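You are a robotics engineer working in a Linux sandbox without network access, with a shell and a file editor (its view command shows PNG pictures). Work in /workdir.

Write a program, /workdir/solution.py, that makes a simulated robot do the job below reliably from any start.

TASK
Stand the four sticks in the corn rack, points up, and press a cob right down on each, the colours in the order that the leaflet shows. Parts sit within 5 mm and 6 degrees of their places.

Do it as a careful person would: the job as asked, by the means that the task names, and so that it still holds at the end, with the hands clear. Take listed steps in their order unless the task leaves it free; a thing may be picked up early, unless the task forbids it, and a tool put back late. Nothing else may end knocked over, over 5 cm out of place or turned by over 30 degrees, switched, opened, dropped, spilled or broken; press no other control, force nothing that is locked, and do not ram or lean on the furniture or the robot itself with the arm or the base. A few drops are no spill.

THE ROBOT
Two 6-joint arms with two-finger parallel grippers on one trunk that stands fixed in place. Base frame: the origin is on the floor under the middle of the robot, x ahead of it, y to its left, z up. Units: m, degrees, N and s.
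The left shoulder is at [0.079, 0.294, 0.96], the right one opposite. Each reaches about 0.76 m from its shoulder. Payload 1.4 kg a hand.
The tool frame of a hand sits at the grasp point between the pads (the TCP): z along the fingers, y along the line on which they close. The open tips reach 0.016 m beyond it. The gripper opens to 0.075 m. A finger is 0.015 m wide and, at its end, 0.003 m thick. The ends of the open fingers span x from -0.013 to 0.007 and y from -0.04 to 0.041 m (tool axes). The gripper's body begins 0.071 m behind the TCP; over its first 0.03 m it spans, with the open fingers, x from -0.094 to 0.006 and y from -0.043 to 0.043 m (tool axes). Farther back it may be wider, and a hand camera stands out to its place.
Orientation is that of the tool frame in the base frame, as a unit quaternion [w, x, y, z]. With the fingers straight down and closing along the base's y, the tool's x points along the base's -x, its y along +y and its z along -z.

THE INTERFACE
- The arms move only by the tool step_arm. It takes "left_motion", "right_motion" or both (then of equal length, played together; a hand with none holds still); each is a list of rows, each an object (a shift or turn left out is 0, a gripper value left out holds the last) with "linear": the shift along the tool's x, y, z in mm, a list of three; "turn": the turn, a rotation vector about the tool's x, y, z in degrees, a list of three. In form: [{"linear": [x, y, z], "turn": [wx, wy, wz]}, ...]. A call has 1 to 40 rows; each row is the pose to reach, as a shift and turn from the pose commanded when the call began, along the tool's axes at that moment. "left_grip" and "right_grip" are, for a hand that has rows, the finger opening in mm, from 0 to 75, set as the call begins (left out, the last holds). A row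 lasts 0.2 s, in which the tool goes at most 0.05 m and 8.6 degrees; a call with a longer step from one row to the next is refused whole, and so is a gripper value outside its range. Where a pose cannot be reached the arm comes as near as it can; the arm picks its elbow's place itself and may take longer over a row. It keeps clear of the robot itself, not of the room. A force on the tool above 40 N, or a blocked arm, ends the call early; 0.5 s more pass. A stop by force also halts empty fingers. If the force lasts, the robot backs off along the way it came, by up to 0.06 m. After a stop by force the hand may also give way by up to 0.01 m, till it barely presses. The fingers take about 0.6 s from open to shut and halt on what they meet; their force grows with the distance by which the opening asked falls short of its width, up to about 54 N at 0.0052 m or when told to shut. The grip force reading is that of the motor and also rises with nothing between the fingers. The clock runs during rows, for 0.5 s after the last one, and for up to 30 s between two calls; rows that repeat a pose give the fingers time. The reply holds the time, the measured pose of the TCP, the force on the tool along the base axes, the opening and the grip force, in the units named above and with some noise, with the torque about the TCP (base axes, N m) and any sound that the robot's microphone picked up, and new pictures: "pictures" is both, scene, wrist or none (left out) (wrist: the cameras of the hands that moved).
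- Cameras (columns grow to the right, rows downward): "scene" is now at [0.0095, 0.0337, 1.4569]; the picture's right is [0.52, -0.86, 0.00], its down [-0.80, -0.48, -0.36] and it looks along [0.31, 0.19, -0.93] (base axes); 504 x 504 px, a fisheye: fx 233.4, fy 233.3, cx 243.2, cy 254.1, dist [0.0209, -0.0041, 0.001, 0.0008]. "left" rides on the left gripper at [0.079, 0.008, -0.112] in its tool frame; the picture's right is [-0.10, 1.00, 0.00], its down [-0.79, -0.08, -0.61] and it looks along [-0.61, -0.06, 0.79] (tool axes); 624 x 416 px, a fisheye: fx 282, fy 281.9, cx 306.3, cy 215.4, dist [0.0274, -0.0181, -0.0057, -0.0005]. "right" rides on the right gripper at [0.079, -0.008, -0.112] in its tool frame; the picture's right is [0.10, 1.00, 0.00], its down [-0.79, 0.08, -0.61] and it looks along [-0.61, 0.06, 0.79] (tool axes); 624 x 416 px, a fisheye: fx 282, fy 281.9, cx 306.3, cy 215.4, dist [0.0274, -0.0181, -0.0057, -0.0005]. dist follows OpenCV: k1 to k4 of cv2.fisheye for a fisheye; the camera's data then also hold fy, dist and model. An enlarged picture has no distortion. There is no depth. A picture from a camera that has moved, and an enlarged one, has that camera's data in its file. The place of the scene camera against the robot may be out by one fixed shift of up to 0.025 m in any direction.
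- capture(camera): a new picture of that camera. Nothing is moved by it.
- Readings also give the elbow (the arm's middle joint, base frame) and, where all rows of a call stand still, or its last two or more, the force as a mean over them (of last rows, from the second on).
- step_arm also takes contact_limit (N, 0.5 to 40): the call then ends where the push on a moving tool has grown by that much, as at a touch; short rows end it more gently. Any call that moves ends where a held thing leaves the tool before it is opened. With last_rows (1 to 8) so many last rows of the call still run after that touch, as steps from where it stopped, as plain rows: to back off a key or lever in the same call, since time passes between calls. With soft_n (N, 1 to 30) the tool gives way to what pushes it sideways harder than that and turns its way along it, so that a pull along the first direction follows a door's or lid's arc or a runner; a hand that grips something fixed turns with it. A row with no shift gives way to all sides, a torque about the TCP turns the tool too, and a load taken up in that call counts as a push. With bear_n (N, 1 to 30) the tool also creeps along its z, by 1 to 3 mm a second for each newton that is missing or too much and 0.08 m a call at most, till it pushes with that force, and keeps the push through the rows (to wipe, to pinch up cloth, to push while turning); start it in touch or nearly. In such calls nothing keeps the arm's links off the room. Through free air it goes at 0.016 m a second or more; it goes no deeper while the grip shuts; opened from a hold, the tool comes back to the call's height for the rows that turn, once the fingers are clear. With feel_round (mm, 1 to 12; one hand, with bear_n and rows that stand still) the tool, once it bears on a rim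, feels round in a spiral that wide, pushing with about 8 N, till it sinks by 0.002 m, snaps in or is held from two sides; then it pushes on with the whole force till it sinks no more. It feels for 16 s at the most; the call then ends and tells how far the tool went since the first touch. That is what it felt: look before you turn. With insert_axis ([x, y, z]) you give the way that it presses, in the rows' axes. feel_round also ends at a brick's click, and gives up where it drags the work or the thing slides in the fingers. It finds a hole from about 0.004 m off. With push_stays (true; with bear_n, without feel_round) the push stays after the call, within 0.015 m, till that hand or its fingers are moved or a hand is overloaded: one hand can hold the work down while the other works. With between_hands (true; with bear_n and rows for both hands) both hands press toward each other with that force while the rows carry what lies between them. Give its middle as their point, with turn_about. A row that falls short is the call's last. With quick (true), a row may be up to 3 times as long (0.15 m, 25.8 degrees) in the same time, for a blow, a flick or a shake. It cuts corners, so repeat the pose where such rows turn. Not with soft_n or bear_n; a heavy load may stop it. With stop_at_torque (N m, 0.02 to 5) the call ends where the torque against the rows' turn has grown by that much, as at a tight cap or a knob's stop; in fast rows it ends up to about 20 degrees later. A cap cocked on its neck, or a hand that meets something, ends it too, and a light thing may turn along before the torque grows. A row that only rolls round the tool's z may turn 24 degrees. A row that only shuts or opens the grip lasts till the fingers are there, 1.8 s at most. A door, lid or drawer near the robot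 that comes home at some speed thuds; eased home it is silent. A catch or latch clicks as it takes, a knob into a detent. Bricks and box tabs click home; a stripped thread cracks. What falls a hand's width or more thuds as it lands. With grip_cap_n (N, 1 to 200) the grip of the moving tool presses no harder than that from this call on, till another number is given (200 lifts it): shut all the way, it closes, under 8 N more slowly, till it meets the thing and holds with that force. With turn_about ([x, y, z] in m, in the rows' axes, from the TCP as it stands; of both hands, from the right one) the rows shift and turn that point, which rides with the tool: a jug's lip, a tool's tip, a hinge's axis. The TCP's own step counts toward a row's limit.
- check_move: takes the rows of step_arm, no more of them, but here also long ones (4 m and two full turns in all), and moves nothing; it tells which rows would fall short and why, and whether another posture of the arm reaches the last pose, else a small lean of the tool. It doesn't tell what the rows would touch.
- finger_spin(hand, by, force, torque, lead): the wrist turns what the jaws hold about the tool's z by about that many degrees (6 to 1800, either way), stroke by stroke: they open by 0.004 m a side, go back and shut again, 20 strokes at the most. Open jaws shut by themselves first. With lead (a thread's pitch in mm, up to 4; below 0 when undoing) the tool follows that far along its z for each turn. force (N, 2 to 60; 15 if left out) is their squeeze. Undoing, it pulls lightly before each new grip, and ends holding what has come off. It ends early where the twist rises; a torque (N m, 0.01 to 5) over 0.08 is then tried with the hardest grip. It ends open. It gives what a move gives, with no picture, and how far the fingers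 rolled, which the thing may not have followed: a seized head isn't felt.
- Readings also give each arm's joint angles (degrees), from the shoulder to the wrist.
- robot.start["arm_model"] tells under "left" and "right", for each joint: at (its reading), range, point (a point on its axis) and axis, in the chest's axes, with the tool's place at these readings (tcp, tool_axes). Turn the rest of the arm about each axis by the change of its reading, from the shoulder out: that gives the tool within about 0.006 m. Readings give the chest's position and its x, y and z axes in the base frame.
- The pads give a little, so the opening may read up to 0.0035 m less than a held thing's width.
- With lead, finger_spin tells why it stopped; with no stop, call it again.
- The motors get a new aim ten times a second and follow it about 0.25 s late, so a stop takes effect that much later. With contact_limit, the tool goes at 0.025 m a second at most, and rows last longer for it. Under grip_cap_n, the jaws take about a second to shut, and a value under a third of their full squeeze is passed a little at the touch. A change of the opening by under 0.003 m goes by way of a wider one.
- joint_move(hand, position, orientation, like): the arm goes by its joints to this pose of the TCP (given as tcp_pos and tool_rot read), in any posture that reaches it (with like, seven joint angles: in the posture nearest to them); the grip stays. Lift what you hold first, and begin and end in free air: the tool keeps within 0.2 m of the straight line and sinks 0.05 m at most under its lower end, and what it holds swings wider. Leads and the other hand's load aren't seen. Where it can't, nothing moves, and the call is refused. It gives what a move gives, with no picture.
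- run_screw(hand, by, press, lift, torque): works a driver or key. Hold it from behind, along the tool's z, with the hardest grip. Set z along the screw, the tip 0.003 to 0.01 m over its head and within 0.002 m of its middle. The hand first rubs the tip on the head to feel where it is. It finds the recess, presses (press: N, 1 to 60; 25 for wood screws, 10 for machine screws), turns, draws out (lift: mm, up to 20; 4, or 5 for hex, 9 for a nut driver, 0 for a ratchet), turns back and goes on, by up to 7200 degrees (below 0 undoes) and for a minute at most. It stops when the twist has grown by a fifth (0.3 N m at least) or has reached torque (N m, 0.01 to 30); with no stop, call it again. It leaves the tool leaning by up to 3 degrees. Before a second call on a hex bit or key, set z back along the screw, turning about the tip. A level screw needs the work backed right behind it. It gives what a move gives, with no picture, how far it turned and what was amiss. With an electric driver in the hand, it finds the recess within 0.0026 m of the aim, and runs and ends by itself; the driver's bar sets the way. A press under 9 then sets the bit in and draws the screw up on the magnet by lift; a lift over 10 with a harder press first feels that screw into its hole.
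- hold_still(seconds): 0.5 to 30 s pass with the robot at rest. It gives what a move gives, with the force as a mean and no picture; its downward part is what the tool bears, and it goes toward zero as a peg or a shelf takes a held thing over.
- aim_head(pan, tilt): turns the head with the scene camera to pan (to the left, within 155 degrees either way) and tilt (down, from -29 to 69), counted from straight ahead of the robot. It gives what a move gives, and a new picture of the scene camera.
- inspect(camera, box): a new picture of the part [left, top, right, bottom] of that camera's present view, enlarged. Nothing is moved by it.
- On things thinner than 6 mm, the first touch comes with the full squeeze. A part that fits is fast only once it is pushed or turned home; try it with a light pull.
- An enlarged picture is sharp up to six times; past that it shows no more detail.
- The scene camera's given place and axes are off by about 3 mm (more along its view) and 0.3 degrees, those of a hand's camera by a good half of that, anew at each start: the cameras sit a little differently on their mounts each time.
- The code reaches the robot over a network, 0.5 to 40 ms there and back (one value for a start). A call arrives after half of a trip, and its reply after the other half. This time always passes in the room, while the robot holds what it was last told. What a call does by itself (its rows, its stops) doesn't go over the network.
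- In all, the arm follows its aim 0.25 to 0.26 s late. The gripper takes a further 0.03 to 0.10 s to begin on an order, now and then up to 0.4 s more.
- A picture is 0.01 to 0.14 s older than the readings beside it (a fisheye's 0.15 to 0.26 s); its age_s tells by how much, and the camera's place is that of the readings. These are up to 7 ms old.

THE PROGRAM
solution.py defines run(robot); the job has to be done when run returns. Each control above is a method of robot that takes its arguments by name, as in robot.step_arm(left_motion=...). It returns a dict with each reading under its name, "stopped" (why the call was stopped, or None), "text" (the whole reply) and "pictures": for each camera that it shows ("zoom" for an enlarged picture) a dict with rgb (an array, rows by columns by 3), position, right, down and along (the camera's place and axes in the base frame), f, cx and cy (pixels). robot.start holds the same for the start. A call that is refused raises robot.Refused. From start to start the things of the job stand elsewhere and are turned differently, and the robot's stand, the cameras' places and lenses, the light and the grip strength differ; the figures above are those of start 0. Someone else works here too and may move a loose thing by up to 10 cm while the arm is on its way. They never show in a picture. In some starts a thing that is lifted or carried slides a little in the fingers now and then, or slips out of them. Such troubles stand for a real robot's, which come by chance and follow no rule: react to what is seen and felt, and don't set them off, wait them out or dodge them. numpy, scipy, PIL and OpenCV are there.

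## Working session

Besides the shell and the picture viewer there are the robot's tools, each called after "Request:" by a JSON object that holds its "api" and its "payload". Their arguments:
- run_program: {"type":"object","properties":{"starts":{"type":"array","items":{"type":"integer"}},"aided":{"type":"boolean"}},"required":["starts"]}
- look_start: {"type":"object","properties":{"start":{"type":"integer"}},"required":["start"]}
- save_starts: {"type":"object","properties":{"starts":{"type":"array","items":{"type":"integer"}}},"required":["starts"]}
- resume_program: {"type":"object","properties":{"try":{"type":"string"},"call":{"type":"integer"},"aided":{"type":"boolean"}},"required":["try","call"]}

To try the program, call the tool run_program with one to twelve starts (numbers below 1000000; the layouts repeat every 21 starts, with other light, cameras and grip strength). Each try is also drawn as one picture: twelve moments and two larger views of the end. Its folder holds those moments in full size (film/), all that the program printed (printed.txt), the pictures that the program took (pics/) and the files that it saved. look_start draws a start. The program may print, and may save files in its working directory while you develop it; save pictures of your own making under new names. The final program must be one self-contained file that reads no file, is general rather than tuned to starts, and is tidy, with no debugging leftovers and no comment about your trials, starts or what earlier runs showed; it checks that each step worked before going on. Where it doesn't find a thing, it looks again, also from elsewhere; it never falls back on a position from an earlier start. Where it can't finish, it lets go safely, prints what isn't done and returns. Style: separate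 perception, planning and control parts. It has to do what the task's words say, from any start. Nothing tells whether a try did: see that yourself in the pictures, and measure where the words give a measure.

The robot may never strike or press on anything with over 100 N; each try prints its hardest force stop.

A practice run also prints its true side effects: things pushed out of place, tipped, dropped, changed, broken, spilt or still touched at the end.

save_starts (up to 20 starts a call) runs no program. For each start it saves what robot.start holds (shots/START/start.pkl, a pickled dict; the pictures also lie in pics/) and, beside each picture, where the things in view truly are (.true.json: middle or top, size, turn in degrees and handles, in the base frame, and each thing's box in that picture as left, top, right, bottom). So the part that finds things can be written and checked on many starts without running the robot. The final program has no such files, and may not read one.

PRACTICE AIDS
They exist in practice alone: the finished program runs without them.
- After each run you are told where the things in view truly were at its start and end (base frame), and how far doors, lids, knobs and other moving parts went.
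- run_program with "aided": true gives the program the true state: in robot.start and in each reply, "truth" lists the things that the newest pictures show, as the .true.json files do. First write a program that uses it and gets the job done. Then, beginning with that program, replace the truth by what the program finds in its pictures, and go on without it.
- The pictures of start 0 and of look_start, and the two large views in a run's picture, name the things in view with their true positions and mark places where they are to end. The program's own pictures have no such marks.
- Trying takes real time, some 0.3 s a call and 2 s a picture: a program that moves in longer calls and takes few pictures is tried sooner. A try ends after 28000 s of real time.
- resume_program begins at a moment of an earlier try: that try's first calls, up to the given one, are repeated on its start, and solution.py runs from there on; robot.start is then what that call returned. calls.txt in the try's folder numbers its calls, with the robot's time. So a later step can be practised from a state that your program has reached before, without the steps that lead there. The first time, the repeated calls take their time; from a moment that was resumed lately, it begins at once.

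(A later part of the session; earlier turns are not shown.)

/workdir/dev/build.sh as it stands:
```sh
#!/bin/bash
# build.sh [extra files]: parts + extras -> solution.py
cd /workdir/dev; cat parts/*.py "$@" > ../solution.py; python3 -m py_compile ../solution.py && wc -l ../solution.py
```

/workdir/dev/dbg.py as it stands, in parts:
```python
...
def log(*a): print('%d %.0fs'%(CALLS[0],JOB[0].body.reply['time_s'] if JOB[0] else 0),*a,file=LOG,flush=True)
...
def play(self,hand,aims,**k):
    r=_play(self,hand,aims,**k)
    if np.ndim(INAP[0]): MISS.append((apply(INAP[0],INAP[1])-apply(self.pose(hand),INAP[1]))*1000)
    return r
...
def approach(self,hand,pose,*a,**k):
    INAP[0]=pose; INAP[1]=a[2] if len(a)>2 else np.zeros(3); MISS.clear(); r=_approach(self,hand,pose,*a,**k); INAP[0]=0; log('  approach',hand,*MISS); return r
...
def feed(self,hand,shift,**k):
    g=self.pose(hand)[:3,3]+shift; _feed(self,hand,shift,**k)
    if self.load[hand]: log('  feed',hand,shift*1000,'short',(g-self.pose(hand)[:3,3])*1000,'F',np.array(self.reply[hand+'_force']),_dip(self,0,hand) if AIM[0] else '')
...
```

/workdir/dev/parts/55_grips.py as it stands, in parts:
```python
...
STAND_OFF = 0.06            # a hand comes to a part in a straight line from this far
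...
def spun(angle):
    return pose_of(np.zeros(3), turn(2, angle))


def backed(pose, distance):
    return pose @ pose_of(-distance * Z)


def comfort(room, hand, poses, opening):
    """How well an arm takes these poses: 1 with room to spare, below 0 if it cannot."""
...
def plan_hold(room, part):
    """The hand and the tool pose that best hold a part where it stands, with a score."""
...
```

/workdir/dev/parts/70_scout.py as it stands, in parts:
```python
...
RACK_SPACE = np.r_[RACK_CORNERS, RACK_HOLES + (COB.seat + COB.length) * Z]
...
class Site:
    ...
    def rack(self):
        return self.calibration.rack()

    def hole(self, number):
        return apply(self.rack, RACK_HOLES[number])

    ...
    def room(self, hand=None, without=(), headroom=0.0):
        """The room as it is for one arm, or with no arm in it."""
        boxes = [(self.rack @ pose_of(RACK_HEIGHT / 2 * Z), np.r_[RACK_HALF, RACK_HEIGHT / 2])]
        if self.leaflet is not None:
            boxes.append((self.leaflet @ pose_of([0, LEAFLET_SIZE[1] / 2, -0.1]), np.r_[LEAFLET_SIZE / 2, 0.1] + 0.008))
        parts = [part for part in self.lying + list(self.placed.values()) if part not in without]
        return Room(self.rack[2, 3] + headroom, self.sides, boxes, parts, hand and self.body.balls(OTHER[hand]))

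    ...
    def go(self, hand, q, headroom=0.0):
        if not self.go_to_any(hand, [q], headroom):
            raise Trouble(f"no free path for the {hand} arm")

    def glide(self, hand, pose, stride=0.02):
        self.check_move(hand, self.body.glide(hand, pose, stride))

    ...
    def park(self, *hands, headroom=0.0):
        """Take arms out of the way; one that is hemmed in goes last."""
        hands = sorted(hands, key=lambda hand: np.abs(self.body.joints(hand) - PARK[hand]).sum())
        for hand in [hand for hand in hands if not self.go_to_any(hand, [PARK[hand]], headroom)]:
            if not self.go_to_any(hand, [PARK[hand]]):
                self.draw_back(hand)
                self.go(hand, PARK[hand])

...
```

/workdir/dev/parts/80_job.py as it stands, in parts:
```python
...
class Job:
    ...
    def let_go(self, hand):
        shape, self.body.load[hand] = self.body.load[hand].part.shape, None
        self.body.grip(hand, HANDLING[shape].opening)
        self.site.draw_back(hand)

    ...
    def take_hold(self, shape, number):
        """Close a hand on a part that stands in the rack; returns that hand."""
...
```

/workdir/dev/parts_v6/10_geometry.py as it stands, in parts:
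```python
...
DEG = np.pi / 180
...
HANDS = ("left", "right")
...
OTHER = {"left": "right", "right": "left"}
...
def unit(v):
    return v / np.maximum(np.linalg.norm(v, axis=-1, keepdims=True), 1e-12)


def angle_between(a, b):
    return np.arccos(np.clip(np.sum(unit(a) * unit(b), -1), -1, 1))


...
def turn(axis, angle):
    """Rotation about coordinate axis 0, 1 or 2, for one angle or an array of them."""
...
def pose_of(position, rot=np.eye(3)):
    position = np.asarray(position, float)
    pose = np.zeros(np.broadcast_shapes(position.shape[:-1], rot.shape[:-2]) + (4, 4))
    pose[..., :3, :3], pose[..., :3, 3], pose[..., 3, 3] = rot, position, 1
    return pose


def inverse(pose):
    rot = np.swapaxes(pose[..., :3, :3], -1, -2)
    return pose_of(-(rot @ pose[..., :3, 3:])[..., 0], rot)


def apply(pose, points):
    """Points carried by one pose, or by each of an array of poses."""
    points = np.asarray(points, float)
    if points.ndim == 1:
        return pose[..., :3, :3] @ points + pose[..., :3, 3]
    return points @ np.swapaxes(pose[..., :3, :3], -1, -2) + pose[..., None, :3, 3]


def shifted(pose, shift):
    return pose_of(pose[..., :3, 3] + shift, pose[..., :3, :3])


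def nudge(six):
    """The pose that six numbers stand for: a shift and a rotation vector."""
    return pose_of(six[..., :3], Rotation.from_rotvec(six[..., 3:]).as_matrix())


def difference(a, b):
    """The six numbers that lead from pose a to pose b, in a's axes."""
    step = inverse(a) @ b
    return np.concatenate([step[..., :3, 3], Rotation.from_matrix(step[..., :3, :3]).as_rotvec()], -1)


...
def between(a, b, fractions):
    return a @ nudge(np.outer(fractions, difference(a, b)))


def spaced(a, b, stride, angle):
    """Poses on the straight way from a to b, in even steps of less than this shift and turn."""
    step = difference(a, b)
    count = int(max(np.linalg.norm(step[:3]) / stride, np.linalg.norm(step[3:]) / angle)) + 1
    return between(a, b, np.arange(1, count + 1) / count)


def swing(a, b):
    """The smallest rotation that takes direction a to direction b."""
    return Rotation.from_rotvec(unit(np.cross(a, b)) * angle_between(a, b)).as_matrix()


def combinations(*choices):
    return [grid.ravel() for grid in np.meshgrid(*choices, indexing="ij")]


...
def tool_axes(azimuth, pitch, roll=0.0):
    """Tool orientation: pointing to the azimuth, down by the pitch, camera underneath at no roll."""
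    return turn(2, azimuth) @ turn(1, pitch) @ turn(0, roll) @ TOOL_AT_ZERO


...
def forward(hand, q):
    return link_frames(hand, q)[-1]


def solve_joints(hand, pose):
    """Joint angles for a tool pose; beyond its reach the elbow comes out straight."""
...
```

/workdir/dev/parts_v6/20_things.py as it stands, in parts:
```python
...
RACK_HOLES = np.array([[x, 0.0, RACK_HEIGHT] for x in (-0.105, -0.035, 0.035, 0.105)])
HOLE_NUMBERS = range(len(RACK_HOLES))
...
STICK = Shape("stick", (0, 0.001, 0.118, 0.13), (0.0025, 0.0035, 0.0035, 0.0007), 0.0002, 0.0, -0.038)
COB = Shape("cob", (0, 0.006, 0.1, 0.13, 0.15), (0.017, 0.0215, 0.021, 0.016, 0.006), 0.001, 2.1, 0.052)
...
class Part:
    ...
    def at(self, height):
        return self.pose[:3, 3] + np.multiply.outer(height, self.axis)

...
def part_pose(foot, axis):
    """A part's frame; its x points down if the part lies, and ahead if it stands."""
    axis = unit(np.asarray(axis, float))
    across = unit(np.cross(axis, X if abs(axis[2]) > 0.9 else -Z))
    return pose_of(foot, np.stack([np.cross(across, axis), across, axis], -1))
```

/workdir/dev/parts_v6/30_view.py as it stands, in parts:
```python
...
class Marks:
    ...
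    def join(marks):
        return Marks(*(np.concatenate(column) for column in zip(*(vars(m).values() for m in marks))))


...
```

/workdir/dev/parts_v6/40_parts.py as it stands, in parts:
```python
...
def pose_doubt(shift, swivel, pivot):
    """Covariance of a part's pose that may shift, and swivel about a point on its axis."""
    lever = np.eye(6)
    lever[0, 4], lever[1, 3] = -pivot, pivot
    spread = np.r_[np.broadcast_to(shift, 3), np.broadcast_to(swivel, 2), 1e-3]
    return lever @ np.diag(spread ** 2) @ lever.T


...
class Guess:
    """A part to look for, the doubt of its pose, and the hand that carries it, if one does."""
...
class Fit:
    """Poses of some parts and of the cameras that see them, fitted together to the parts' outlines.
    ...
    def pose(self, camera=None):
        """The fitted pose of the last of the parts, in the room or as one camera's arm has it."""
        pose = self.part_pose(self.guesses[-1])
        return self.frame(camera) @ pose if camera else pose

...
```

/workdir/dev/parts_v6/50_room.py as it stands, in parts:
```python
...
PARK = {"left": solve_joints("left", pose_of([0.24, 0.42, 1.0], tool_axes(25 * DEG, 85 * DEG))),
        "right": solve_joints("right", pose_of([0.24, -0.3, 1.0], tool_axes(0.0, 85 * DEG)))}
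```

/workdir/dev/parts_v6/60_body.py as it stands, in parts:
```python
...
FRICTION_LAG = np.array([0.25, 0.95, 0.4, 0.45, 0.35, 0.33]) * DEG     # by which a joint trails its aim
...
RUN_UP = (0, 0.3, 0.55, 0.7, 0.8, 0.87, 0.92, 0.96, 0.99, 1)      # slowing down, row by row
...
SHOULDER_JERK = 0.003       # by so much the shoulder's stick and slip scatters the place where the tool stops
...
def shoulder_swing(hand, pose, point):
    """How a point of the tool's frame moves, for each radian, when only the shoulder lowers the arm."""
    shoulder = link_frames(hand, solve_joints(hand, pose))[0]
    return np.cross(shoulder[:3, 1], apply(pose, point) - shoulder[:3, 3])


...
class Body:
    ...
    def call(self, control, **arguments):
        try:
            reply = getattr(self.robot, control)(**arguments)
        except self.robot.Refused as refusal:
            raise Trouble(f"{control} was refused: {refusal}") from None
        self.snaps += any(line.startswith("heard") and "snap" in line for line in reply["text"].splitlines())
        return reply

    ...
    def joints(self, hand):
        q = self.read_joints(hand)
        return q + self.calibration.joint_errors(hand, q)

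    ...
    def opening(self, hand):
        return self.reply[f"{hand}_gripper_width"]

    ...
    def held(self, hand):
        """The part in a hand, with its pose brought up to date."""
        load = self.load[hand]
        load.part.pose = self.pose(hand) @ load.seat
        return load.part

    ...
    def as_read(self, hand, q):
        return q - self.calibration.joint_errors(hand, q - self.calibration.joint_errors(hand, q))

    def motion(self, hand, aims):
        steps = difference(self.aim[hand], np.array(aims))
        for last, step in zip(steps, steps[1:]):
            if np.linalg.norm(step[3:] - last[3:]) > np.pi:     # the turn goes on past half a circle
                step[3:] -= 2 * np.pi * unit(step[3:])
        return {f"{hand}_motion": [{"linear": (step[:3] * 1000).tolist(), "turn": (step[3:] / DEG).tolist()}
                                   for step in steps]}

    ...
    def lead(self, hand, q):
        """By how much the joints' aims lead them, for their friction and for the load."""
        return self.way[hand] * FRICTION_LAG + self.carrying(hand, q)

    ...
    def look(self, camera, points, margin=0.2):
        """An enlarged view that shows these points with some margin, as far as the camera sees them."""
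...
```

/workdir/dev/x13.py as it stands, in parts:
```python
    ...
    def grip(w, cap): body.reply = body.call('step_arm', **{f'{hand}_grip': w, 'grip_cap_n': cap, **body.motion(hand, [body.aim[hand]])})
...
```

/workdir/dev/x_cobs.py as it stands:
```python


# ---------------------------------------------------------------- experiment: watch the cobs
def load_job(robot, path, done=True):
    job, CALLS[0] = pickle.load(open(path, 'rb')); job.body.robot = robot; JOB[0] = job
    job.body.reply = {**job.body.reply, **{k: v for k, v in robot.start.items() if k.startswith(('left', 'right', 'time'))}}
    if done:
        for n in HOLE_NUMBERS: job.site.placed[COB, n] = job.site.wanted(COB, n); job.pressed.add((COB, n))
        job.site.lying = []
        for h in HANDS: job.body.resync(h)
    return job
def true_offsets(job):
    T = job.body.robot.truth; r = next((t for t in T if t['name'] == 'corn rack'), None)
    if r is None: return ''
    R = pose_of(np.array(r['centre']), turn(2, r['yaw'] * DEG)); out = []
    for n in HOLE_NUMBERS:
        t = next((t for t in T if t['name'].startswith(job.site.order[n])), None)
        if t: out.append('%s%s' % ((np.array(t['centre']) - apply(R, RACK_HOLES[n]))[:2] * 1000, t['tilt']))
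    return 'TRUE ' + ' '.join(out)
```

```bash
cd /workdir/dev; cat > x_poke.py <<'E'
COB_R = 0.0213
def true_leans(job):
    job.body.look('scene', apply(job.site.rack, RACK_SPACE), margin=0.05)
    T = job.body.robot.truth; r = next(t for t in T if t['name'] == 'corn rack')
    R = pose_of(np.array(r['centre']), turn(2, r['yaw'] * DEG))
    if R[:3, 0] @ job.site.rack[:3, 0] < 0: R = R @ spun(np.pi)
    return np.array([(np.array(next(t for t in T if t['name'].startswith(job.site.order[n]))['centre']) - apply(R, RACK_HOLES[n])) @ R[:3, :3] * [1, 1, 0] for n in HOLE_NUMBERS])
def fmt(L): return ' '.join('%s' % (l[:2] * 1000) for l in L)
def leaning_part(job, number, lean):
    part = job.site.placed[COB, number]; foot = job.site.placed[STICK, number].at(0)
    axis = unit(part.middle + job.site.rack[:3, :3] @ lean - foot)
    return replace(part, pose=part_pose(foot + axis * (COB.seat - STICK.seat), axis))
def corner(job, number, lean, goal, wait=0):
    hand = job.take_hold(COB, number); body = job.body
    shift = job.site.rack[:3, :3] @ (goal - lean) * [1, 1, 0]
    shift -= body.pose(hand)[:3, 1] * (body.pose(hand)[:3, 1] @ (job.site.rack[:3, :3] @ lean - job.site.rack[:3, :3] @ lean))
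    job.site.glide(hand, shifted(body.pose(hand), shift - 0.001 * Z), stride=0.003)
    if wait: body.reply = body.call('hold_still', seconds=wait)
    job.let_go(hand)
    return hand
def plan_poke(room, part, way):
    az, pitch = combinations(np.arctan2(way[1], way[0]) + np.arange(-60, 61, 5) * DEG, np.arange(-10, 41, 5) * DEG)
    rot = tool_axes(az, pitch); side = np.sign(rot[:, :, 1] @ way)
    tip = np.c_[-0.003 + 0 * side, 0.003 * side, 0.016 + 0 * side]
    tools = pose_of(part.middle - COB_R * way - (rot @ tip[..., None])[..., 0], rot); options = []
    for hand in HANDS:
        score = np.minimum(comfort(room, hand, tools, 0.0), comfort(room, hand, shifted(tools, -0.045 * way), 0.0))
        merit = np.where(score > 0, score - 0.5 * np.abs(solve_joints(hand, tools)[:, 4]) - 0.3 * np.abs(pitch) - 0.2 * angle_between(rot[..., 2], way), -np.inf)
        options.append((merit.max(), hand, tools[merit.argmax()]))
    return max(options, key=lambda o: o[0])[1:]
def poke(job, number, lean, beyond, stride, runup=0.028):
    body, site = job.body, job.site
    part, stick = site.placed[COB, number], site.placed[STICK, number]; leaning = leaning_part(job, number, lean)
    way = site.rack[:3, :3] @ unit(-np.sign(lean))
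    hand, tool = plan_poke(site.room(without=[part, stick]), part, way)
    stop = shifted(tool, (leaning.middle - part.middle) * [1, 1, 0] + way * (beyond - way @ (leaning.middle - part.middle))); start = shifted(stop, -runup * way)
    if np.abs(body.joints(OTHER[hand]) - PARK[OTHER[hand]]).max() > 0.05: site.park(OTHER[hand])
    body.grip(hand, 0.0)
    site.go(hand, solve_joints(hand, shifted(start, -0.02 * way)))
    body.approach(hand, start, way, 0.002)
    view = body.look(hand, leaning.ends, margin=0.15)
    fit = Fit([view], [Guess(leaning, pose_doubt(0.0002, 0.1 * DEG, 0.0))], site.hidden)
    frame = fit.frame(hand); corr = (frame @ stop)[:3, 3] - stop[:3, 3]; stop = frame @ stop
    body.approach(hand, shifted(stop, -runup * way), way, 0.001)
    shift = stop[:3, 3] - body.pose(hand)[:3, 3]; t0 = body.reply['time_s']
    body.feed(hand, shift * [1, 1, 0], stride)
    across = np.cross(Z, way); miss = body.pose(hand)[:3, 3] - stop[:3, 3]
    site.glide(hand, shifted(body.pose(hand), -0.04 * way))
    B = np.array([way, across, Z])
    return '%s az %.0f corr %s miss %s' % (hand, np.arctan2(tool[1, 2], tool[0, 2]) / DEG, B @ corr * 1000, B @ miss * 1000)
E
cat > x14.py <<'E'
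def _run(robot):
    job = load_job(robot, '/workdir/runs/039_start311/state_cob3_810.pkl'); site = job.site
    L = true_leans(job); log('RES begin', fmt(L))
    trials = [(0, 1, -0.001, 0.0145), (0, -1, -0.001, 0.0145), (0, 1, 0.001, 0.0145), (0, -1, -0.003, 0.0145), (0, 1, -0.001, 0.0095), (0, -1, -0.001, 0.03)]
    for n, side, beyond, stride in trials:
        for k in range(2):
            if k and np.abs(L[n][:2]).min() > 0.0048 and L[n][1] < 0: break
            corner(job, n, L[n], np.array([0.006 * side, -0.006, 0]), 3)
            L = true_leans(job); log('RES cornered', n, fmt(L))
        r = poke(job, n, L[n], beyond, stride)
        L = true_leans(job); log('RES poked', n, beyond, stride, r, '=>', fmt(L))
E
./build.sh dbg.py x_cobs.py x_poke.py x14.py
```

```text
2954 ../solution.py
```

Request:
{"api": "resume_program", "payload": {"try": "039_start311", "call": 892, "aided": true}}

```text
start 311: the program crashed; ended at 1097 s after 39 calls; force stops 0; side effects: none; picture: runs/044_start311/film.png
truly, at the start (base frame, m): corn rack middle [0.7, 0.03, 0.762], turned -90.0 degrees; corn stick middle [0.548, -0.166, 0.759], turned -91.0 degrees; corn stick middle [0.547, -0.199, 0.759], turned -91.0 degrees; corn stick middle [0.546, -0.233, 0.759], turned -91.0 degrees; corn stick middle [0.546, -0.267, 0.759], turned -91.0 degrees; yellow corn cob middle [0.518, 0.083, 0.765], turned -86.0 degrees; purple corn cob middle [0.508, 0.236, 0.765], turned -86.0 degrees; white corn cob middle [0.523, 0.006, 0.765], turned -86.0 degrees; red corn cob middle [0.513, 0.159, 0.765], turned -86.0 degrees; cob tray middle [0.515, 0.121, 0.747], turned -86.0 degrees; stick rest middle [0.544, -0.216, 0.748], turned -91.0 degrees
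truly, at the end (base frame, m): corn rack middle [0.7, 0.03, 0.762], turned -90.0 degrees; corn stick middle [0.698, 0.136, 0.812], turned -62.0 degrees; corn stick middle [0.702, 0.063, 0.812], turned -11.0 degrees; corn stick middle [0.698, -0.007, 0.812], turned -18.0 degrees; corn stick middle [0.699, -0.074, 0.812], turned -73.0 degrees; yellow corn cob middle [0.694, 0.14, 0.912], turned -95.0 degrees; purple corn cob middle [0.705, 0.06, 0.912], turned -86.0 degrees; white corn cob middle [0.694, -0.01, 0.912], turned -78.0 degrees; red corn cob middle [0.697, -0.07, 0.912], turned -90.0 degrees; cob tray middle [0.515, 0.121, 0.747], turned -86.0 degrees; stick rest middle [0.544, -0.216, 0.748], turned -91.0 degrees; corn leaflet middle [0.905, -0.168, 0.873], turned -84.0 degrees
Traceback (most recent call last):
  File "solution.py", line 2872, in run
    try: _run(Spy(robot))
         ~~~~^^^^^^^^^^^^
  File "solution.py", line 2953, in _run
    r = poke(job, n, L[n], beyond, stride)
  File "solution.py", line 2939, in poke
    body.feed(hand, shift * [1, 1, 0], stride)
    ~~~~~~~~~^^^^^^^^^^^^^^^^^^^^^^^^^^^^^^^^^
TypeError: feed() takes 3 positional arguments but 4 were given
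```

```bash
cd /workdir/dev; sed -i 's/body.feed(hand, shift \* \[1, 1, 0\], stride)/body.feed(hand, shift * [1, 1, 0], stride=stride)/' x_poke.py; cut -c1-200 ../runs/044_start311/log.txt | head -30; ./build.sh dbg.py x_cobs.py x_poke.py x14.py
```

```text
811 1055s RES begin [-5. -5.] [5. 5.] [ 5. -5.] [-3. -1.]
811 1055s take_hold . 0
818 1063s     fit001 l*s* m1.74 yellow cob 0.98/240 0.99/211 [-2.7  3.   1.  -2.1 -2. ] views [ 1.5 -0.3 -0.7] [ 2.1 -0.6  1.2]
825 1071s   approach left [ 0.4 -0.5  5.7] [ 0.4 -0.1 -2. ]
827 1073s   reach left . -> [-0.2 -0.8 -1.3] F [-1.2  1.2  0.5]
828 1075s   close_on left yellow cob -> 0.0428
835 1082s RES cornered 0 [-5. -6.] [5. 5.] [ 5. -6.] [-5. -3.]
843 1090s   approach left [ 0.7 -0.4  5. ] [-0.7 -0.2 -0.7]
845 1091s     fit002 l m0.92 yellow cob 1.00/181 [-0. -0.  0.  0. -0.] views
849 1097s   approach left [ 1.4 -0.6  1.7] [-0.5  0.6  0.5]
849 1097s Traceback (most recent call last):
  File "solution.py", line 2872, in run
    try: _run(Spy(robot))
         ~~~~^^^^^^^^^^^^
  File "solution.py", line 2953, in _run
    r = poke(job, n, L[n], beyond, stride)
  File "solution.py", line 2939, in poke
    body.feed(hand, shift * [1, 1, 0], stride)
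    ~~~~~~~~~^^^^^^^^^^^^^^^^^^^^^^^^^^^^^^^^^
TypeError: feed() takes 3 positional arguments but 4 were given

2954 ../solution.py
```

Request:
{"api": "resume_program", "payload": {"try": "039_start311", "call": 892, "aided": true}}

```text
start 311: the program ran to its end; ended at 1380 s after 341 calls; force stops 0; side effects: none; picture: runs/045_start311/film.png
truly, at the start (base frame, m): corn rack middle [0.7, 0.03, 0.762], turned -90.0 degrees; corn stick middle [0.548, -0.166, 0.759], turned -91.0 degrees; corn stick middle [0.547, -0.199, 0.759], turned -91.0 degrees; corn stick middle [0.546, -0.233, 0.759], turned -91.0 degrees; corn stick middle [0.546, -0.267, 0.759], turned -91.0 degrees; yellow corn cob middle [0.518, 0.083, 0.765], turned -86.0 degrees; purple corn cob middle [0.508, 0.236, 0.765], turned -86.0 degrees; white corn cob middle [0.523, 0.006, 0.765], turned -86.0 degrees; red corn cob middle [0.513, 0.159, 0.765], turned -86.0 degrees; cob tray middle [0.515, 0.121, 0.747], turned -86.0 degrees; stick rest middle [0.544, -0.216, 0.748], turned -91.0 degrees
truly, at the end (base frame, m): corn rack middle [0.7, 0.03, 0.762], turned -90.0 degrees; corn stick middle [0.698, 0.134, 0.812], turned -50.0 degrees; corn stick middle [0.702, 0.063, 0.812], turned -18.0 degrees; corn stick middle [0.698, -0.007, 0.812], turned -18.0 degrees; corn stick middle [0.698, -0.074, 0.812], turned -72.0 degrees; yellow corn cob middle [0.695, 0.135, 0.912], turned -84.0 degrees; purple corn cob middle [0.706, 0.06, 0.912], turned -92.0 degrees; white corn cob middle [0.694, -0.01, 0.912], turned -78.0 degrees; red corn cob middle [0.695, -0.07, 0.912], turned -90.0 degrees; cob tray middle [0.515, 0.121, 0.747], turned -86.0 degrees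; stick rest middle [0.544, -0.216, 0.748], turned -91.0 degrees; corn leaflet middle [0.905, -0.168, 0.873], turned -84.0 degrees
```

```bash
cd /workdir/runs; grep RES $(ls -d *_start311 | tail -1)/log.txt | cut -c1-220
```

```text
811 1055s RES begin [-5. -5.] [5. 5.] [ 5. -5.] [-3. -1.]
835 1082s RES cornered 0 [-4. -6.] [5. 5.] [ 5. -6.] [-5. -3.]
859 1105s RES cornered 0 [-4. -6.] [5. 5.] [ 5. -6.] [-5. -5.]
876 1120s RES poked 0 -0.001 0.0145 left az -15 corr [-1.  -0.6  1.1] miss [ 1.2  1.7 -1.8] => [-0. -5.] [5. 5.] [ 5. -6.] [-5. -5.]
900 1143s RES cornered 0 [-3. -5.] [5. 5.] [ 5. -6.] [-5. -5.]
924 1165s RES cornered 0 [-4. -6.] [5. 6.] [ 5. -6.] [-5. -5.]
941 1181s RES poked 0 -0.001 0.0145 left az -15 corr [-0.9 -0.9  1. ] miss [-0.4  0.3 -1.1] => [-1. -1.] [5. 6.] [ 5. -6.] [-5. -5.]
963 1202s RES cornered 0 [-4. -4.] [5. 6.] [ 5. -6.] [-5. -5.]
987 1225s RES cornered 0 [-5. -6.] [5. 6.] [ 5. -6.] [-5. -5.]
1004 1240s RES poked 0 0.001 0.0145 left az -15 corr [-0.9 -1.4  1.1] miss [-0.2  0.4  1.7] => [-0. -6.] [5. 6.] [ 5. -6.] [-5. -5.]
1028 1264s RES cornered 0 [-4. -6.] [5. 6.] [ 5. -6.] [-5. -5.]
1052 1287s RES cornered 0 [-5. -6.] [5. 6.] [ 5. -6.] [-5. -5.]
1069 1302s RES poked 0 -0.003 0.0145 left az -15 corr [-1.6 -1.2  1.2] miss [0.1 1.1 0.6] => [-4. -6.] [5. 6.] [ 5. -6.] [-5. -5.]
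1093 1326s RES cornered 0 [-5. -6.] [5. 6.] [ 5. -6.] [-5. -5.]
1110 1342s RES poked 0 -0.001 0.0095 left az -15 corr [-1.  -1.2  1.1] miss [-0.1  0.9 -0.9] => [-4. -5.] [5. 6.] [ 5. -6.] [-5. -5.]
1134 1364s RES cornered 0 [-5. -5.] [5. 6.] [ 5. -6.] [-5. -5.]
1151 1380s RES poked 0 -0.001 0.03 left az -15 corr [-1.6 -1.6  1.1] miss [-1.1  0.   0.6] => [-0. -5.] [5. 6.] [ 5. -6.] [-5. -5.]
```

```bash
cd /workdir/dev; cat > x_swing.py <<'E'
PLAY = 0.0007
def tilted(job, number, lean, top=None):
    """The cob's pose when its middle is so far off its place (rack axes)."""
    site = job.site; R = site.rack[:3, :3]; part = site.placed[COB, number]
    top = site.hole(number) + R @ (PLAY * np.sign(lean) if top is None else top)
    axis = unit(part.middle + R @ lean - top)
    return pose_of(top + COB.seat * axis, swing(Z, axis) @ part.pose[:3, :3])
def approach2(self, hand, pose, onward_pose, tolerance, rounds=4):
    q = self.as_read(hand, solve_joints(hand, pose)); point = np.zeros(3)
    onward = solve_joints(hand, onward_pose) - solve_joints(hand, pose); direction = unit(onward_pose[:3, 3] - pose[:3, 3])
    way = np.where(onward + 0.1 * DEG * self.way[hand] < 0, -1.0, 1.0)
    run_up = inverse(forward(hand, q)) @ forward(hand, q - way * (2 * FRICTION_LAG + 0.2 * DEG))
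    swung = unit(shoulder_swing(hand, pose, point)) @ pose[:3, :3]; out = []
    for done in range(rounds):
        miss, twist = np.split(difference(self.pose(hand), pose), 2)
        sag = swung * (swung @ miss)
        excess = np.linalg.norm([miss - sag, sag, twist], axis=1) / [tolerance, SHOULDER_JERK, 0.3 * DEG]
        if not np.array_equal(way, self.way[hand]) or np.linalg.norm(miss) > 0.02:
            self.way[hand] = way
            aim = forward(hand, q + self.lead(hand, q))
        elif excess.max() > 1:
            gains = np.linalg.norm([miss - sag, sag, twist], axis=1) / [0.0012, 0.005, 0.5 * DEG]
            gains = np.clip(gains, 0.5, 1.0 if done < 2 else 0.65)
            aim = self.aim[hand] @ nudge(np.r_[gains[0] * (miss - sag) + gains[1] * sag, gains[2] * twist])
        else:
            break
        start = shifted(aim @ run_up, -0.002 * direction)
        if self.play(hand, [*spaced(self.aim[hand], start, 0.02, 5 * DEG), *between(start, aim, RUN_UP)]): break
    log('    approach2', done, difference(self.pose(hand), pose) * ([1000] * 3 + [57] * 3), 'onward', onward / DEG)
def swing_op(job, number, lean, g0=0.0015, fingers=False, close=41, cap=200, over=0.0, down=0.0015, rows=(0.03, 0.6, 1.0)):
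    body, site = job.body, job.site
    part, stick = site.placed[COB, number], site.placed[STICK, number]
    hand, tool, score = plan_hold(site.room(without=[part, stick]), part); grip = inverse(part.pose) @ tool
    s = np.where(lean < 0, -1.0, 1.0) * [1, 1, 0]
    now = tilted(job, number, lean); leaning = replace(part, pose=now)
    start, goal = now @ grip, tilted(job, number, -g0 * s) @ grip
    goal = shifted(goal, site.rack[:3, :3] @ (-over * s))
    if fingers: start = goal @ nudge(difference(goal, start) * [1, 0, 1, 0, 1, 0])
    goal = shifted(goal, -down * Z)
    if np.abs(body.joints(OTHER[hand]) - PARK[OTHER[hand]]).max() > 0.05: site.park(OTHER[hand])
    body.grip(hand, 0.06 if fingers else 0.056)
    site.go(hand, solve_joints(hand, backed(start, STAND_OFF)))
    for look in range(2):
        view = body.look(hand, leaning.ends, margin=0.15)
        fit = Fit([view], [Guess(leaning, pose_doubt(0.0002, 0.1 * DEG, 0.0))], site.hidden)
        frame = fit.frame(hand); pose = frame @ start
        log('    frame', difference(start, pose) * ([1000] * 3 + [57] * 3))
        if not look: site.glide(hand, backed(pose, 0.03)); site.glide(hand, pose)
        approach2(body, hand, pose, frame @ goal, 0.0005)
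    a = body.aim[hand]; step = difference(start, goal); aims = list(a @ nudge(np.outer(rows, step))); t0 = body.reply['time_s']
    body.reply = body.call('step_arm', **{f'{hand}_grip': close, 'grip_cap_n': cap, **body.motion(hand, aims)}); body.aim[hand] = aims[-1]
    w, F, t1, miss = body.opening(hand), body.reply[hand + '_grasp_force'], body.reply['time_s'], difference(frame @ goal, body.pose(hand))
    body.reply = body.call('step_arm', **{f'{hand}_grip': 56, 'grip_cap_n': 200, **body.motion(hand, aims[-1:])})
    site.glide(hand, backed(body.pose(hand), STAND_OFF))
    U = [1000] * 3 + [57] * 3
    return '%s step %s miss %s w %.1f F %.0f t %.1f' % (hand[0], step * U, miss * U, w * 1000, F, t1 - t0)
E
cat > x15.py <<'E'
def _run(robot):
    job = load_job(robot, '/workdir/runs/039_start311/state_cob3_810.pkl'); site = job.site
    L = true_leans(job); log('RES begin', fmt(L))
    for fingers in (False, True):
        for n in (0, 1, 2, 3):
            r = swing_op(job, n, L[n], fingers=fingers)
            L = true_leans(job); log('RES', n, fingers, r, '\n   RES     =>', fmt(L))
E
./build.sh dbg.py x_cobs.py x_poke.py x_swing.py x15.py
```

```text
3006 ../solution.py
```

Request:
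{"api": "resume_program", "payload": {"try": "039_start311", "call": 892, "aided": true}}

```text
start 311: the program ran to its end; ended at 1312 s after 222 calls; force stops 0; side effects: none; picture: runs/046_start311/film.png
truly, at the start (base frame, m): corn rack middle [0.7, 0.03, 0.762], turned -90.0 degrees; corn stick middle [0.548, -0.166, 0.759], turned -91.0 degrees; corn stick middle [0.547, -0.199, 0.759], turned -91.0 degrees; corn stick middle [0.546, -0.233, 0.759], turned -91.0 degrees; corn stick middle [0.546, -0.267, 0.759], turned -91.0 degrees; yellow corn cob middle [0.518, 0.083, 0.765], turned -86.0 degrees; purple corn cob middle [0.508, 0.236, 0.765], turned -86.0 degrees; white corn cob middle [0.523, 0.006, 0.765], turned -86.0 degrees; red corn cob middle [0.513, 0.159, 0.765], turned -86.0 degrees; cob tray middle [0.515, 0.121, 0.747], turned -86.0 degrees; stick rest middle [0.544, -0.216, 0.748], turned -91.0 degrees
truly, at the end (base frame, m): corn rack middle [0.7, 0.03, 0.762], turned -90.0 degrees; corn stick middle [0.698, 0.136, 0.812], turned -65.0 degrees; corn stick middle [0.702, 0.066, 0.812], turned -14.0 degrees; corn stick middle [0.698, -0.005, 0.812], turned -19.0 degrees; corn stick middle [0.699, -0.074, 0.812], turned -73.0 degrees; yellow corn cob middle [0.695, 0.14, 0.912], turned -98.0 degrees; purple corn cob middle [0.706, 0.067, 0.912], turned -89.0 degrees; white corn cob middle [0.694, -0.006, 0.912], turned -78.0 degrees; red corn cob middle [0.698, -0.071, 0.912], turned -91.0 degrees; stick rest middle [0.544, -0.216, 0.748], turned -91.0 degrees; corn leaflet middle [0.905, -0.168, 0.873], turned -84.0 degrees; cob tray middle [0.515, 0.121, 0.747], turned -86.0 degrees
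```

```bash
cd /workdir/runs; grep -E "RES|approach2|frame|Error" $(ls -d *_start311 | tail -1)/log.txt | cut -c1-170
```

```text
811 1055s RES begin [-5. -5.] [5. 5.] [ 5. -5.] [-3. -1.]
817 1063s     frame [-1.3 -1.3 -2.1  0.  -0.1 -0.1]
829 1077s     approach2 3 [-2.2  0.2  0.9  0.2 -0.2  0.2] onward [-0.8 -0.3 -3.1  6.8  0.7  2.1]
831 1078s     frame [-2.2 -1.2 -1.7  0.  -0.2  0. ]
833 1082s     approach2 1 [-1.1  0.3  0.4 -0.1 -0.1 -0.2] onward [-0.8 -0.3 -3.1  6.8  0.7  2.1]
838 1085s RES 0 False l step [ 1.8 -2.3  8.8 -0.   3.1  0.8] miss [-0.4  0.1 -1.3  0.3 -0.1  0. ] w 43.8 F 16 t 1.2 
   RES     => [ 1. -5.] [5. 5.] [ 5. -6.] [-4. -2.]
843 1094s     frame [-0.6 -0.2 -1.   0.  -0.   0. ]
855 1108s     approach2 3 [-0.9 -0.2 -0.4 -0.  -0.2 -0.2] onward [ 0.6 -3.5  9.  -8.2 -0.9 -0.9]
857 1109s     frame [-2.   2.6 -1.  -0.1 -0.1  0. ]
865 1121s     approach2 3 [-1.3  0.1 -0.7  0.1 -0.1  0.1] onward [ 0.6 -3.5  9.  -8.2 -0.9 -0.9]
870 1124s RES 1 False l step [ 3.9  7.5 -6.8  0.6 -2.3 -2.2] miss [-1.8 -1.7 -0.3  0.2 -0.3  0.2] w 43.3 F 14 t 1.1 
   RES     => [ 1. -5.] [4. 4.] [ 5. -6.] [-5. -2.]
875 1129s     frame [-1.1  0.2 -2.   0.  -0.1 -0.1]
885 1140s     approach2 3 [ 0.4  0.2  0.4  0.   0.1 -0. ] onward [ 1.5  0.4 -3.3  6.  -2.  -3.8]
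887 1141s     frame [-0.7  2.7 -0.5 -0.1  0.   0. ]
889 1145s     approach2 1 [-0.   0.2 -0.1  0.   0.2  0.2] onward [ 1.5  0.5 -3.4  6.  -2.  -3.7]
894 1148s RES 2 False l step [ 0.7  7.6  8.9  0.3  2.7 -2.3] miss [-1.7 -0.6 -0.8 -0.1 -0.5 -0.2] w 42.6 F 15 t 1.2 
   RES     => [-0. -5.] [5. 5.] [-1. -6.] [-5. -3.]
903 1164s     frame [ 0.1  0.3 -0.5 -0.   0.  -0. ]
913 1175s     approach2 3 [-1.3  0.4  0.3  0.  -0.   0.2] onward [-1.1  0.7 -1.2  0.5  1.1  2.7]
915 1176s     frame [ 0.8 -2.7 -0.9  0.1  0.   0. ]
921 1186s     approach2 3 [-1.3 -0.2  0.1 -0.  -0.2 -0. ] onward [-1.1  0.7 -1.2  0.5  1.1  2.7]
926 1190s RES 3 False r step [ 1.7 -7.8  0.7 -0.   0.1  2.7] miss [ 0.   1.4 -0.7  0.1  0.3 -0.1] w 43.4 F 16 t 1.1 
   RES     => [-1. -5.] [5. 5.] [-2. -6.] [1. 2.]
935 1203s     frame [-1.  -1.3 -2.3  0.1 -0.1 -0.2]
943 1211s     approach2 2 [ 0.   0.3  0.1 -0.1  0.1  0. ] onward [-0.4  0.1 -2.7  5.   0.3  0.9]
945 1212s     frame [-0.9 -1.1 -1.7  0.  -0.1 -0.1]
953 1225s     approach2 3 [-0.6 -0.3  0.2  0.  -0.1  0.2] onward [-0.4  0.1 -2.7  5.   0.3  0.9]
958 1229s RES 0 True l step [ 1.6 -0.   6.8 -0.   2.2  0. ] miss [-0.7  1.  -0.8 -0.  -0.  -0.6] w 43.8 F 16 t 1.1 
   RES     => [-5. -5.] [5. 5.] [-2. -6.] [1. 3.]
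964 1238s     frame [-0.9 -0.4 -1.1  0.  -0.  -0. ]
972 1247s     approach2 2 [ 1.2 -0.3 -0.   0.2  0.2  0.1] onward [-0.5 -2.2  6.4 -6.7  0.8  0.8]
974 1248s     frame [-1.9 -0.2 -1.5 -0.  -0.1  0.1]
974 1248s     approach2 0 [ 0.3 -0.1 -0.3  0.2  0.1  0.1] onward [-0.5 -2.2  6.5 -6.7  0.8  0.8]
979 1252s RES 1 True l step [ 3.6  0.  -6.9 -0.  -2.3 -0. ] miss [-2.3 -0.5  1.1  0.1 -0.  -0.1] w 43.3 F 16 t 2.1 
   RES     => [-5. -5.] [-1.  5.] [-2. -6.] [1. 4.]
985 1258s     frame [-0.9  0.  -2.5  0.  -0.1 -0.1]
993 1266s     approach2 2 [ 0.1  0.2 -0.2  0.1  0.   0. ] onward [ 0.6  2.  -6.4  7.6 -0.8 -1.6]
995 1267s     frame [-0.7  3.  -0.4 -0.1 -0.  -0.1]
997 1270s     approach2 1 [ 0.7 -0.   0.  -0.1  0.1 -0.1] onward [ 0.6  2.  -6.4  7.6 -0.8 -1.6]
1002 1275s RES 2 True l step [ 0.5 -0.   8.9  0.   2.7 -0. ] miss [-2.2  0.3 -0.4  0.1 -0.5 -0. ] w 42.7 F 11 t 1.6 
   RES     => [-5. -5.] [-2.  6.] [-0. -5.] [1. 5.]
1011 1290s     frame [ 0.5  0.2 -1.9 -0.  -0.   0.1]
1017 1295s     approach2 1 [-1.3 -0.   0.2  0.  -0.   0. ] onward [-0.2  0.2  2.2 -4.1  0.2  0.4]
1019 1296s     frame [ 1.3 -2.5 -2.4  0.1 -0.   0.2]
1027 1308s     approach2 3 [-2.  -0.7  0.6 -0.1 -0.2 -0.1] onward [-0.2  0.2  2.1 -4.1  0.2  0.4]
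1032 1312s RES 3 True r step [ 1.5  0.  -4.4 -0.  -1.7  0. ] miss [ 0.9  1.5  0.5  0.1  0.4 -0.1] w 43.5 F 17 t 1.3 
   RES     => [-5. -5.] [-2.  6.] [ 1. -6.] [-4. -2.]
```

```bash
cd /workdir/dev; python3 - <<'E'
s=open('x_swing.py').read()
s=s.replace("s = np.where(lean < 0, -1.0, 1.0) * [1, 1, 0]\n","s = np.where(lean < 0, -1.0, 1.0) * [1, 1, 0] * np.where(np.abs(lean) > 0.0029, 1, -1)\n")
open('x_swing.py','w').write(s)
E
cat > x15.py <<'E'
def _run(robot):
    job = load_job(robot, '/workdir/runs/039_start311/state_cob3_810.pkl'); site = job.site
    L = true_leans(job); log('RES begin', fmt(L))
    for k in range(9):
        n = int(np.linalg.norm(L, axis=1).argmax())
        r = swing_op(job, n, L[n], over=np.array([0.001, 0.0025, 0]), g0=0.0018)
        L = true_leans(job); log('RES', n, r, '\n   RES     =>', fmt(L))
E
./build.sh dbg.py x_cobs.py x_poke.py x_swing.py x15.py
```

```text
3006 ../solution.py
```

Request:
{"api": "resume_program", "payload": {"try": "039_start311", "call": 892, "aided": true}}

```text
start 311: the program ran to its end; ended at 1363 s after 257 calls; force stops 0; side effects: none; picture: runs/047_start311/film.png
truly, at the start (base frame, m): corn rack middle [0.7, 0.03, 0.762], turned -90.0 degrees; corn stick middle [0.548, -0.166, 0.759], turned -91.0 degrees; corn stick middle [0.547, -0.199, 0.759], turned -91.0 degrees; corn stick middle [0.546, -0.233, 0.759], turned -91.0 degrees; corn stick middle [0.546, -0.267, 0.759], turned -91.0 degrees; yellow corn cob middle [0.518, 0.083, 0.765], turned -86.0 degrees; purple corn cob middle [0.508, 0.236, 0.765], turned -86.0 degrees; white corn cob middle [0.523, 0.006, 0.765], turned -86.0 degrees; red corn cob middle [0.513, 0.159, 0.765], turned -86.0 degrees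; cob tray middle [0.515, 0.121, 0.747], turned -86.0 degrees; stick rest middle [0.544, -0.216, 0.748], turned -91.0 degrees
truly, at the end (base frame, m): corn rack middle [0.7, 0.03, 0.762], turned -90.0 degrees; corn stick middle [0.699, 0.135, 0.812], turned -66.0 degrees; corn stick middle [0.701, 0.066, 0.812], turned -11.0 degrees; corn stick middle [0.699, -0.006, 0.812], turned -18.0 degrees; corn stick middle [0.701, -0.076, 0.812], turned -73.0 degrees; yellow corn cob middle [0.696, 0.136, 0.912], turned -99.0 degrees; purple corn cob middle [0.705, 0.069, 0.912], turned -86.0 degrees; white corn cob middle [0.697, -0.007, 0.912], turned -78.0 degrees; red corn cob middle [0.705, -0.078, 0.912], turned -91.0 degrees; cob tray middle [0.515, 0.121, 0.747], turned -86.0 degrees; stick rest middle [0.544, -0.216, 0.748], turned -91.0 degrees; corn leaflet middle [0.905, -0.168, 0.873], turned -84.0 degrees
```

```bash
cd /workdir/runs; grep -E "RES|Error" $(ls -d *_start311 | tail -1)/log.txt | cut -c1-170
```

```text
811 1055s RES begin [-5. -5.] [5. 5.] [ 5. -5.] [-3. -1.]
838 1086s RES 0 l step [ 1.9 -2.  11.9 -0.   3.3  0.9] miss [-1.6  0.7 -1.4  0.3 -0.3 -0.4] w 43.3 F 16 t 1.1 
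   RES     => [0. 3.] [5. 5.] [ 5. -6.] [-4. -2.]
870 1128s RES 2 l step [ 0.5  9.  11.7  0.3  2.9 -2.4] miss [ 0.1 -1.  -1.2 -0.  -0.   0.2] w 42.9 F 11 t 1.3 
   RES     => [-5.  3.] [5. 5.] [-2.  3.] [-5. -2.]
898 1158s RES 1 l step [ 4.8  8.8 -9.5  0.7 -2.4 -2.3] miss [-1.8 -1.5  0.4 -0.  -0.3  0.1] w 43.1 F 15 t 1.2 
   RES     => [-5.  4.] [-1. -1.] [-3.  4.] [-5. -2.]
926 1190s RES 0 l step [  1.9 -10.9  -3.2   0.   -0.5   3.1] miss [-2.2  1.   0.  -0.3 -0.2  0.4] w 43.6 F 15 t 1.3 
   RES     => [ 2. -2.] [-1. -3.] [-3.  5.] [-5. -3.]
952 1223s RES 2 l step [  3.3  -6.6 -10.   -0.2  -2.4   1.5] miss [-1.9  1.4  1.  -0.1 -0.  -0.1] w 42.8 F 11 t 1.1 
   RES     => [ 2. -3.] [-2. -3.] [1. 5.] [-5. -3.]
986 1268s RES 3 r step [  1.8 -10.3   2.5  -0.    0.1   2.9] miss [-3.2  1.6  0.4 -0.4 -0.5  0.3] w 43.3 F 15 t 1.1 
   RES     => [ 2. -4.] [-2. -4.] [1. 6.] [2. 3.]
1017 1309s RES 2 l step [  3.5  -2.  -11.2  -0.1  -2.9   0.4] miss [-1.5  1.4  1.7  0.3 -0.  -0.3] w 42.8 F 10 t 1.1 
   RES     => [ 3. -4.] [-2. -5.] [ 1. -2.] [2. 3.]
1045 1337s RES 1 l step [-1.2  0.8 10.5 -0.   2.4  0.1] miss [-0.5 -0.9 -0.8  0.2 -0.1  0.2] w 43.6 F 15 t 1.2 
   RES     => [ 3. -5.] [-3.  3.] [ 2. -2.] [2. 4.]
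1067 1363s RES 0 l step [ 1.8  9.6  5.1 -0.   1.3 -2.5] miss [ 0.1 -2.1 -1.1  0.2 -0.1 -0. ] w 43.4 F 16 t 1.1 
   RES     => [-1. -4.] [-4.  5.] [ 2. -3.] [3. 5.]
```

```bash
cd /workdir/dev; cat > x_poke2.py <<'E'
def gather(job, number, lean, goal):
    hand = job.take_hold(COB, number); body = job.body; seat = body.load[hand].seat
    move = inverse(tilted(job, number, lean)) @ tilted(job, number, goal)
    spin = pose_of(np.zeros(3), (inverse(body.held(hand).pose) @ tilted(job, number, lean))[:3, :3])
    tool = body.pose(hand) @ seat @ spin @ move @ inverse(spin) @ inverse(seat)
    job.site.glide(hand, shifted(tool, -0.001 * Z), stride=0.003)
    job.let_go(hand)
def poke2(job, number, lean, beyond, bias, stride=0.0145, runup=0.028):
    body, site = job.body, job.site
    part, stick = site.placed[COB, number], site.placed[STICK, number]; leaning = replace(part, pose=tilted(job, number, lean))
    s = np.where(lean < 0, -1.0, 1.0) * [1, 1, 0]; a = np.minimum(np.abs(lean), 0.0054); flip = a > 0.003
    d = np.where(flip, -s * (a + (a - 0.003) / 3.34), 0); reach = np.linalg.norm(d)
    way = unit(np.where(flip, d, 0.2 * reach * s))
    if flip[:2].all(): way = turn(2, bias * DEG * np.sign(way[0])) @ way
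    way = site.rack[:3, :3] @ way
    hand, tool = plan_poke(site.room(without=[part, stick]), part, way)
    stop = shifted(tool, (leaning.middle - part.middle) * [1, 1, 0] + way * (reach + beyond)); start = shifted(stop, -runup * way)
    if np.abs(body.joints(OTHER[hand]) - PARK[OTHER[hand]]).max() > 0.05: site.park(OTHER[hand])
    body.grip(hand, 0.0)
    site.go(hand, solve_joints(hand, shifted(start, -0.02 * way)))
    body.approach(hand, start, way, 0.002)
    view = body.look(hand, leaning.ends, margin=0.15)
    fit = Fit([view], [Guess(leaning, pose_doubt(0.0002, 0.1 * DEG, 0.0))], site.hidden)
    frame = fit.frame(hand); corr = (frame @ stop)[:3, 3] - stop[:3, 3]; stop = frame @ stop
    body.approach(hand, shifted(stop, -runup * way), way, 0.001)
    shift = stop[:3, 3] - body.pose(hand)[:3, 3]
    body.feed(hand, shift * [1, 1, 0], stride=stride)
    across = np.cross(Z, way); miss = body.pose(hand)[:3, 3] - stop[:3, 3]
    site.glide(hand, shifted(body.pose(hand), -0.04 * way))
    B = np.array([way, across, Z])
    return '%s way %.0f az %.0f corr %s miss %s' % (hand[0], np.arctan2(way[1], way[0]) / DEG, np.arctan2(tool[1, 2], tool[0, 2]) / DEG, B @ corr * 1000, B @ miss * 1000)
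E
cat > x16.py <<'E'
def _run(robot):
    job = load_job(robot, '/workdir/runs/039_start311/state_cob3_810.pkl'); site = job.site
    L = true_leans(job); log('RES begin', fmt(L))
    for bias, beyond, sides in ((8, 0.0005, (-1, 1, -1, 1)), (0, 0.0015, (1, -1, 1, -1))):
        for n in (0, 1, 2, 3):
            if L[n][1] > -0.0045 or L[n][0] * sides[n] < 0.002:
                gather(job, n, L[n], np.array([0.006 * sides[n], -0.006, 0])); L = true_leans(job)
        log('RES gathered', fmt(L))
        for k in range(8):
            d = np.linalg.norm(L, axis=1) * (L[:, 1] < 0.003); n = int(d.argmax())
            if d[n] < 0.0045: break
            try: r = poke2(job, n, L[n], beyond, bias)
            except Trouble as t: r = str(t)
            L = true_leans(job); log('RES', n, r, '=>', fmt(L))
E
./build.sh dbg.py x_cobs.py x_poke.py x_swing.py x_poke2.py x16.py
```

```text
3044 ../solution.py
```

Request:
{"api": "resume_program", "payload": {"try": "039_start311", "call": 892, "aided": true}}

```text
start 311: the program ran to its end; ended at 1452 s after 368 calls; force stops 0; side effects: none; picture: runs/048_start311/film.png
truly, at the start (base frame, m): corn rack middle [0.7, 0.03, 0.762], turned -90.0 degrees; corn stick middle [0.548, -0.166, 0.759], turned -91.0 degrees; corn stick middle [0.547, -0.199, 0.759], turned -91.0 degrees; corn stick middle [0.546, -0.233, 0.759], turned -91.0 degrees; corn stick middle [0.546, -0.267, 0.759], turned -91.0 degrees; yellow corn cob middle [0.518, 0.083, 0.765], turned -86.0 degrees; purple corn cob middle [0.508, 0.236, 0.765], turned -86.0 degrees; white corn cob middle [0.523, 0.006, 0.765], turned -86.0 degrees; red corn cob middle [0.513, 0.159, 0.765], turned -86.0 degrees; cob tray middle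 [0.515, 0.121, 0.747], turned -86.0 degrees; stick rest middle [0.544, -0.216, 0.748], turned -91.0 degrees
truly, at the end (base frame, m): corn rack middle [0.7, 0.03, 0.762], turned -90.0 degrees; corn stick middle [0.701, 0.136, 0.812], turned -70.0 degrees; corn stick middle [0.701, 0.064, 0.812], turned -9.0 degrees; corn stick middle [0.701, -0.005, 0.812], turned -18.0 degrees; corn stick middle [0.701, -0.076, 0.812], turned -74.0 degrees; yellow corn cob middle [0.704, 0.139, 0.912], turned -104.0 degrees; purple corn cob middle [0.701, 0.064, 0.912], turned -84.0 degrees; white corn cob middle [0.703, -0.004, 0.912], turned -78.0 degrees; red corn cob middle [0.701, -0.076, 0.912], turned -92.0 degrees; cob tray middle [0.515, 0.121, 0.747], turned -86.0 degrees; stick rest middle [0.544, -0.216, 0.748], turned -91.0 degrees; corn leaflet middle [0.905, -0.168, 0.873], turned -84.0 degrees
```

```bash
cd /workdir/runs; grep -E "RES|Error" $(ls -d *_start311 | tail -1)/log.txt | cut -c1-170
```

```text
811 1055s RES begin [-5. -5.] [5. 5.] [ 5. -5.] [-3. -1.]
875 1118s RES gathered [-5. -5.] [ 5. -5.] [-4. -6.] [ 6. -5.]
893 1138s RES 3 r way 40 az 20 corr [-0.9 -0.2 -0.7] miss [-0.4 -1.   1. ] => [-5. -5.] [ 5. -5.] [-4. -6.] [6. 1.]
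911 1164s RES 2 l way -27 az -27 corr [-1.7 -1.6  1.1] miss [-1.3  0.9 -0.2] => [-5. -5.] [ 5. -5.] [-4.  1.] [6. 2.]
925 1176s RES 0 l way -37 az -12 corr [-0.9 -1.1  1.4] miss [-0.7  0.   0.4] => [-5.  0.] [ 5. -5.] [-4.  1.] [6. 2.]
942 1197s RES 1 r way 37 az 32 corr [-0.8  0.1 -0.1] miss [ 0.1 -0.2  1.4] => [-5.  1.] [0. 3.] [-4.  1.] [6. 2.]
956 1211s RES 3 r way 79 az 19 corr [ 0.3 -1.5 -0.9] miss [-0.8  0.9 -0.8] => [-5.  1.] [1. 3.] [-4.  1.] [6. 2.]
967 1221s RES 3 r way 79 az 19 corr [ 0.5 -1.7 -1.1] miss [ 0.9 -0.3 -0.2] => [-5.  1.] [5. 4.] [-4.  1.] [-1.  3.]
988 1247s RES 0 l way -78 az -18 corr [-0.7 -1.6  0.8] miss [0.3 1.5 1.9] => [-5.  2.] [5. 5.] [-4.  1.] [-1.  3.]
1004 1261s RES 0 l way -78 az -18 corr [-1.1 -2.2  1. ] miss [-0.  -0.6 -1.6] => [-5.  2.] [5. 5.] [-4.  1.] [-1.  4.]
1090 1346s RES gathered [ 6. -5.] [-5. -5.] [ 5. -6.] [-4. -5.]
1112 1376s RES 0 r way 48 az 33 corr [-0.2 -0.   0.4] miss [ 0.8 -0.2 -0.9] => [-2.  2.] [-5. -5.] [ 5. -6.] [-4. -5.]
1126 1390s RES 2 r way 43 az 23 corr [-0.7  0.4 -0.6] miss [-0.7 -1.   0.1] => [-2.  3.] [-5. -5.] [-1.  2.] [-4. -5.]
1146 1420s RES 1 l way -45 az -20 corr [-1.  -1.2  1.5] miss [ 0.7 -0.3  0.7] => [-3.  3.] [-4. -5.] [-1.  2.] [-5. -5.]
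1162 1436s RES 3 l way -45 az -30 corr [-0.9 -1.6  1.4] miss [0.3 2.  2.5] => [-3.  4.] [-5. -5.] [-1.  3.] [1. 1.]
1178 1452s RES 1 l way -45 az -20 corr [-0.9 -1.4  1.5] miss [ 0.6 -0.3 -0.6] => [-4.  4.] [1. 1.] [-1.  3.] [1. 1.]
```

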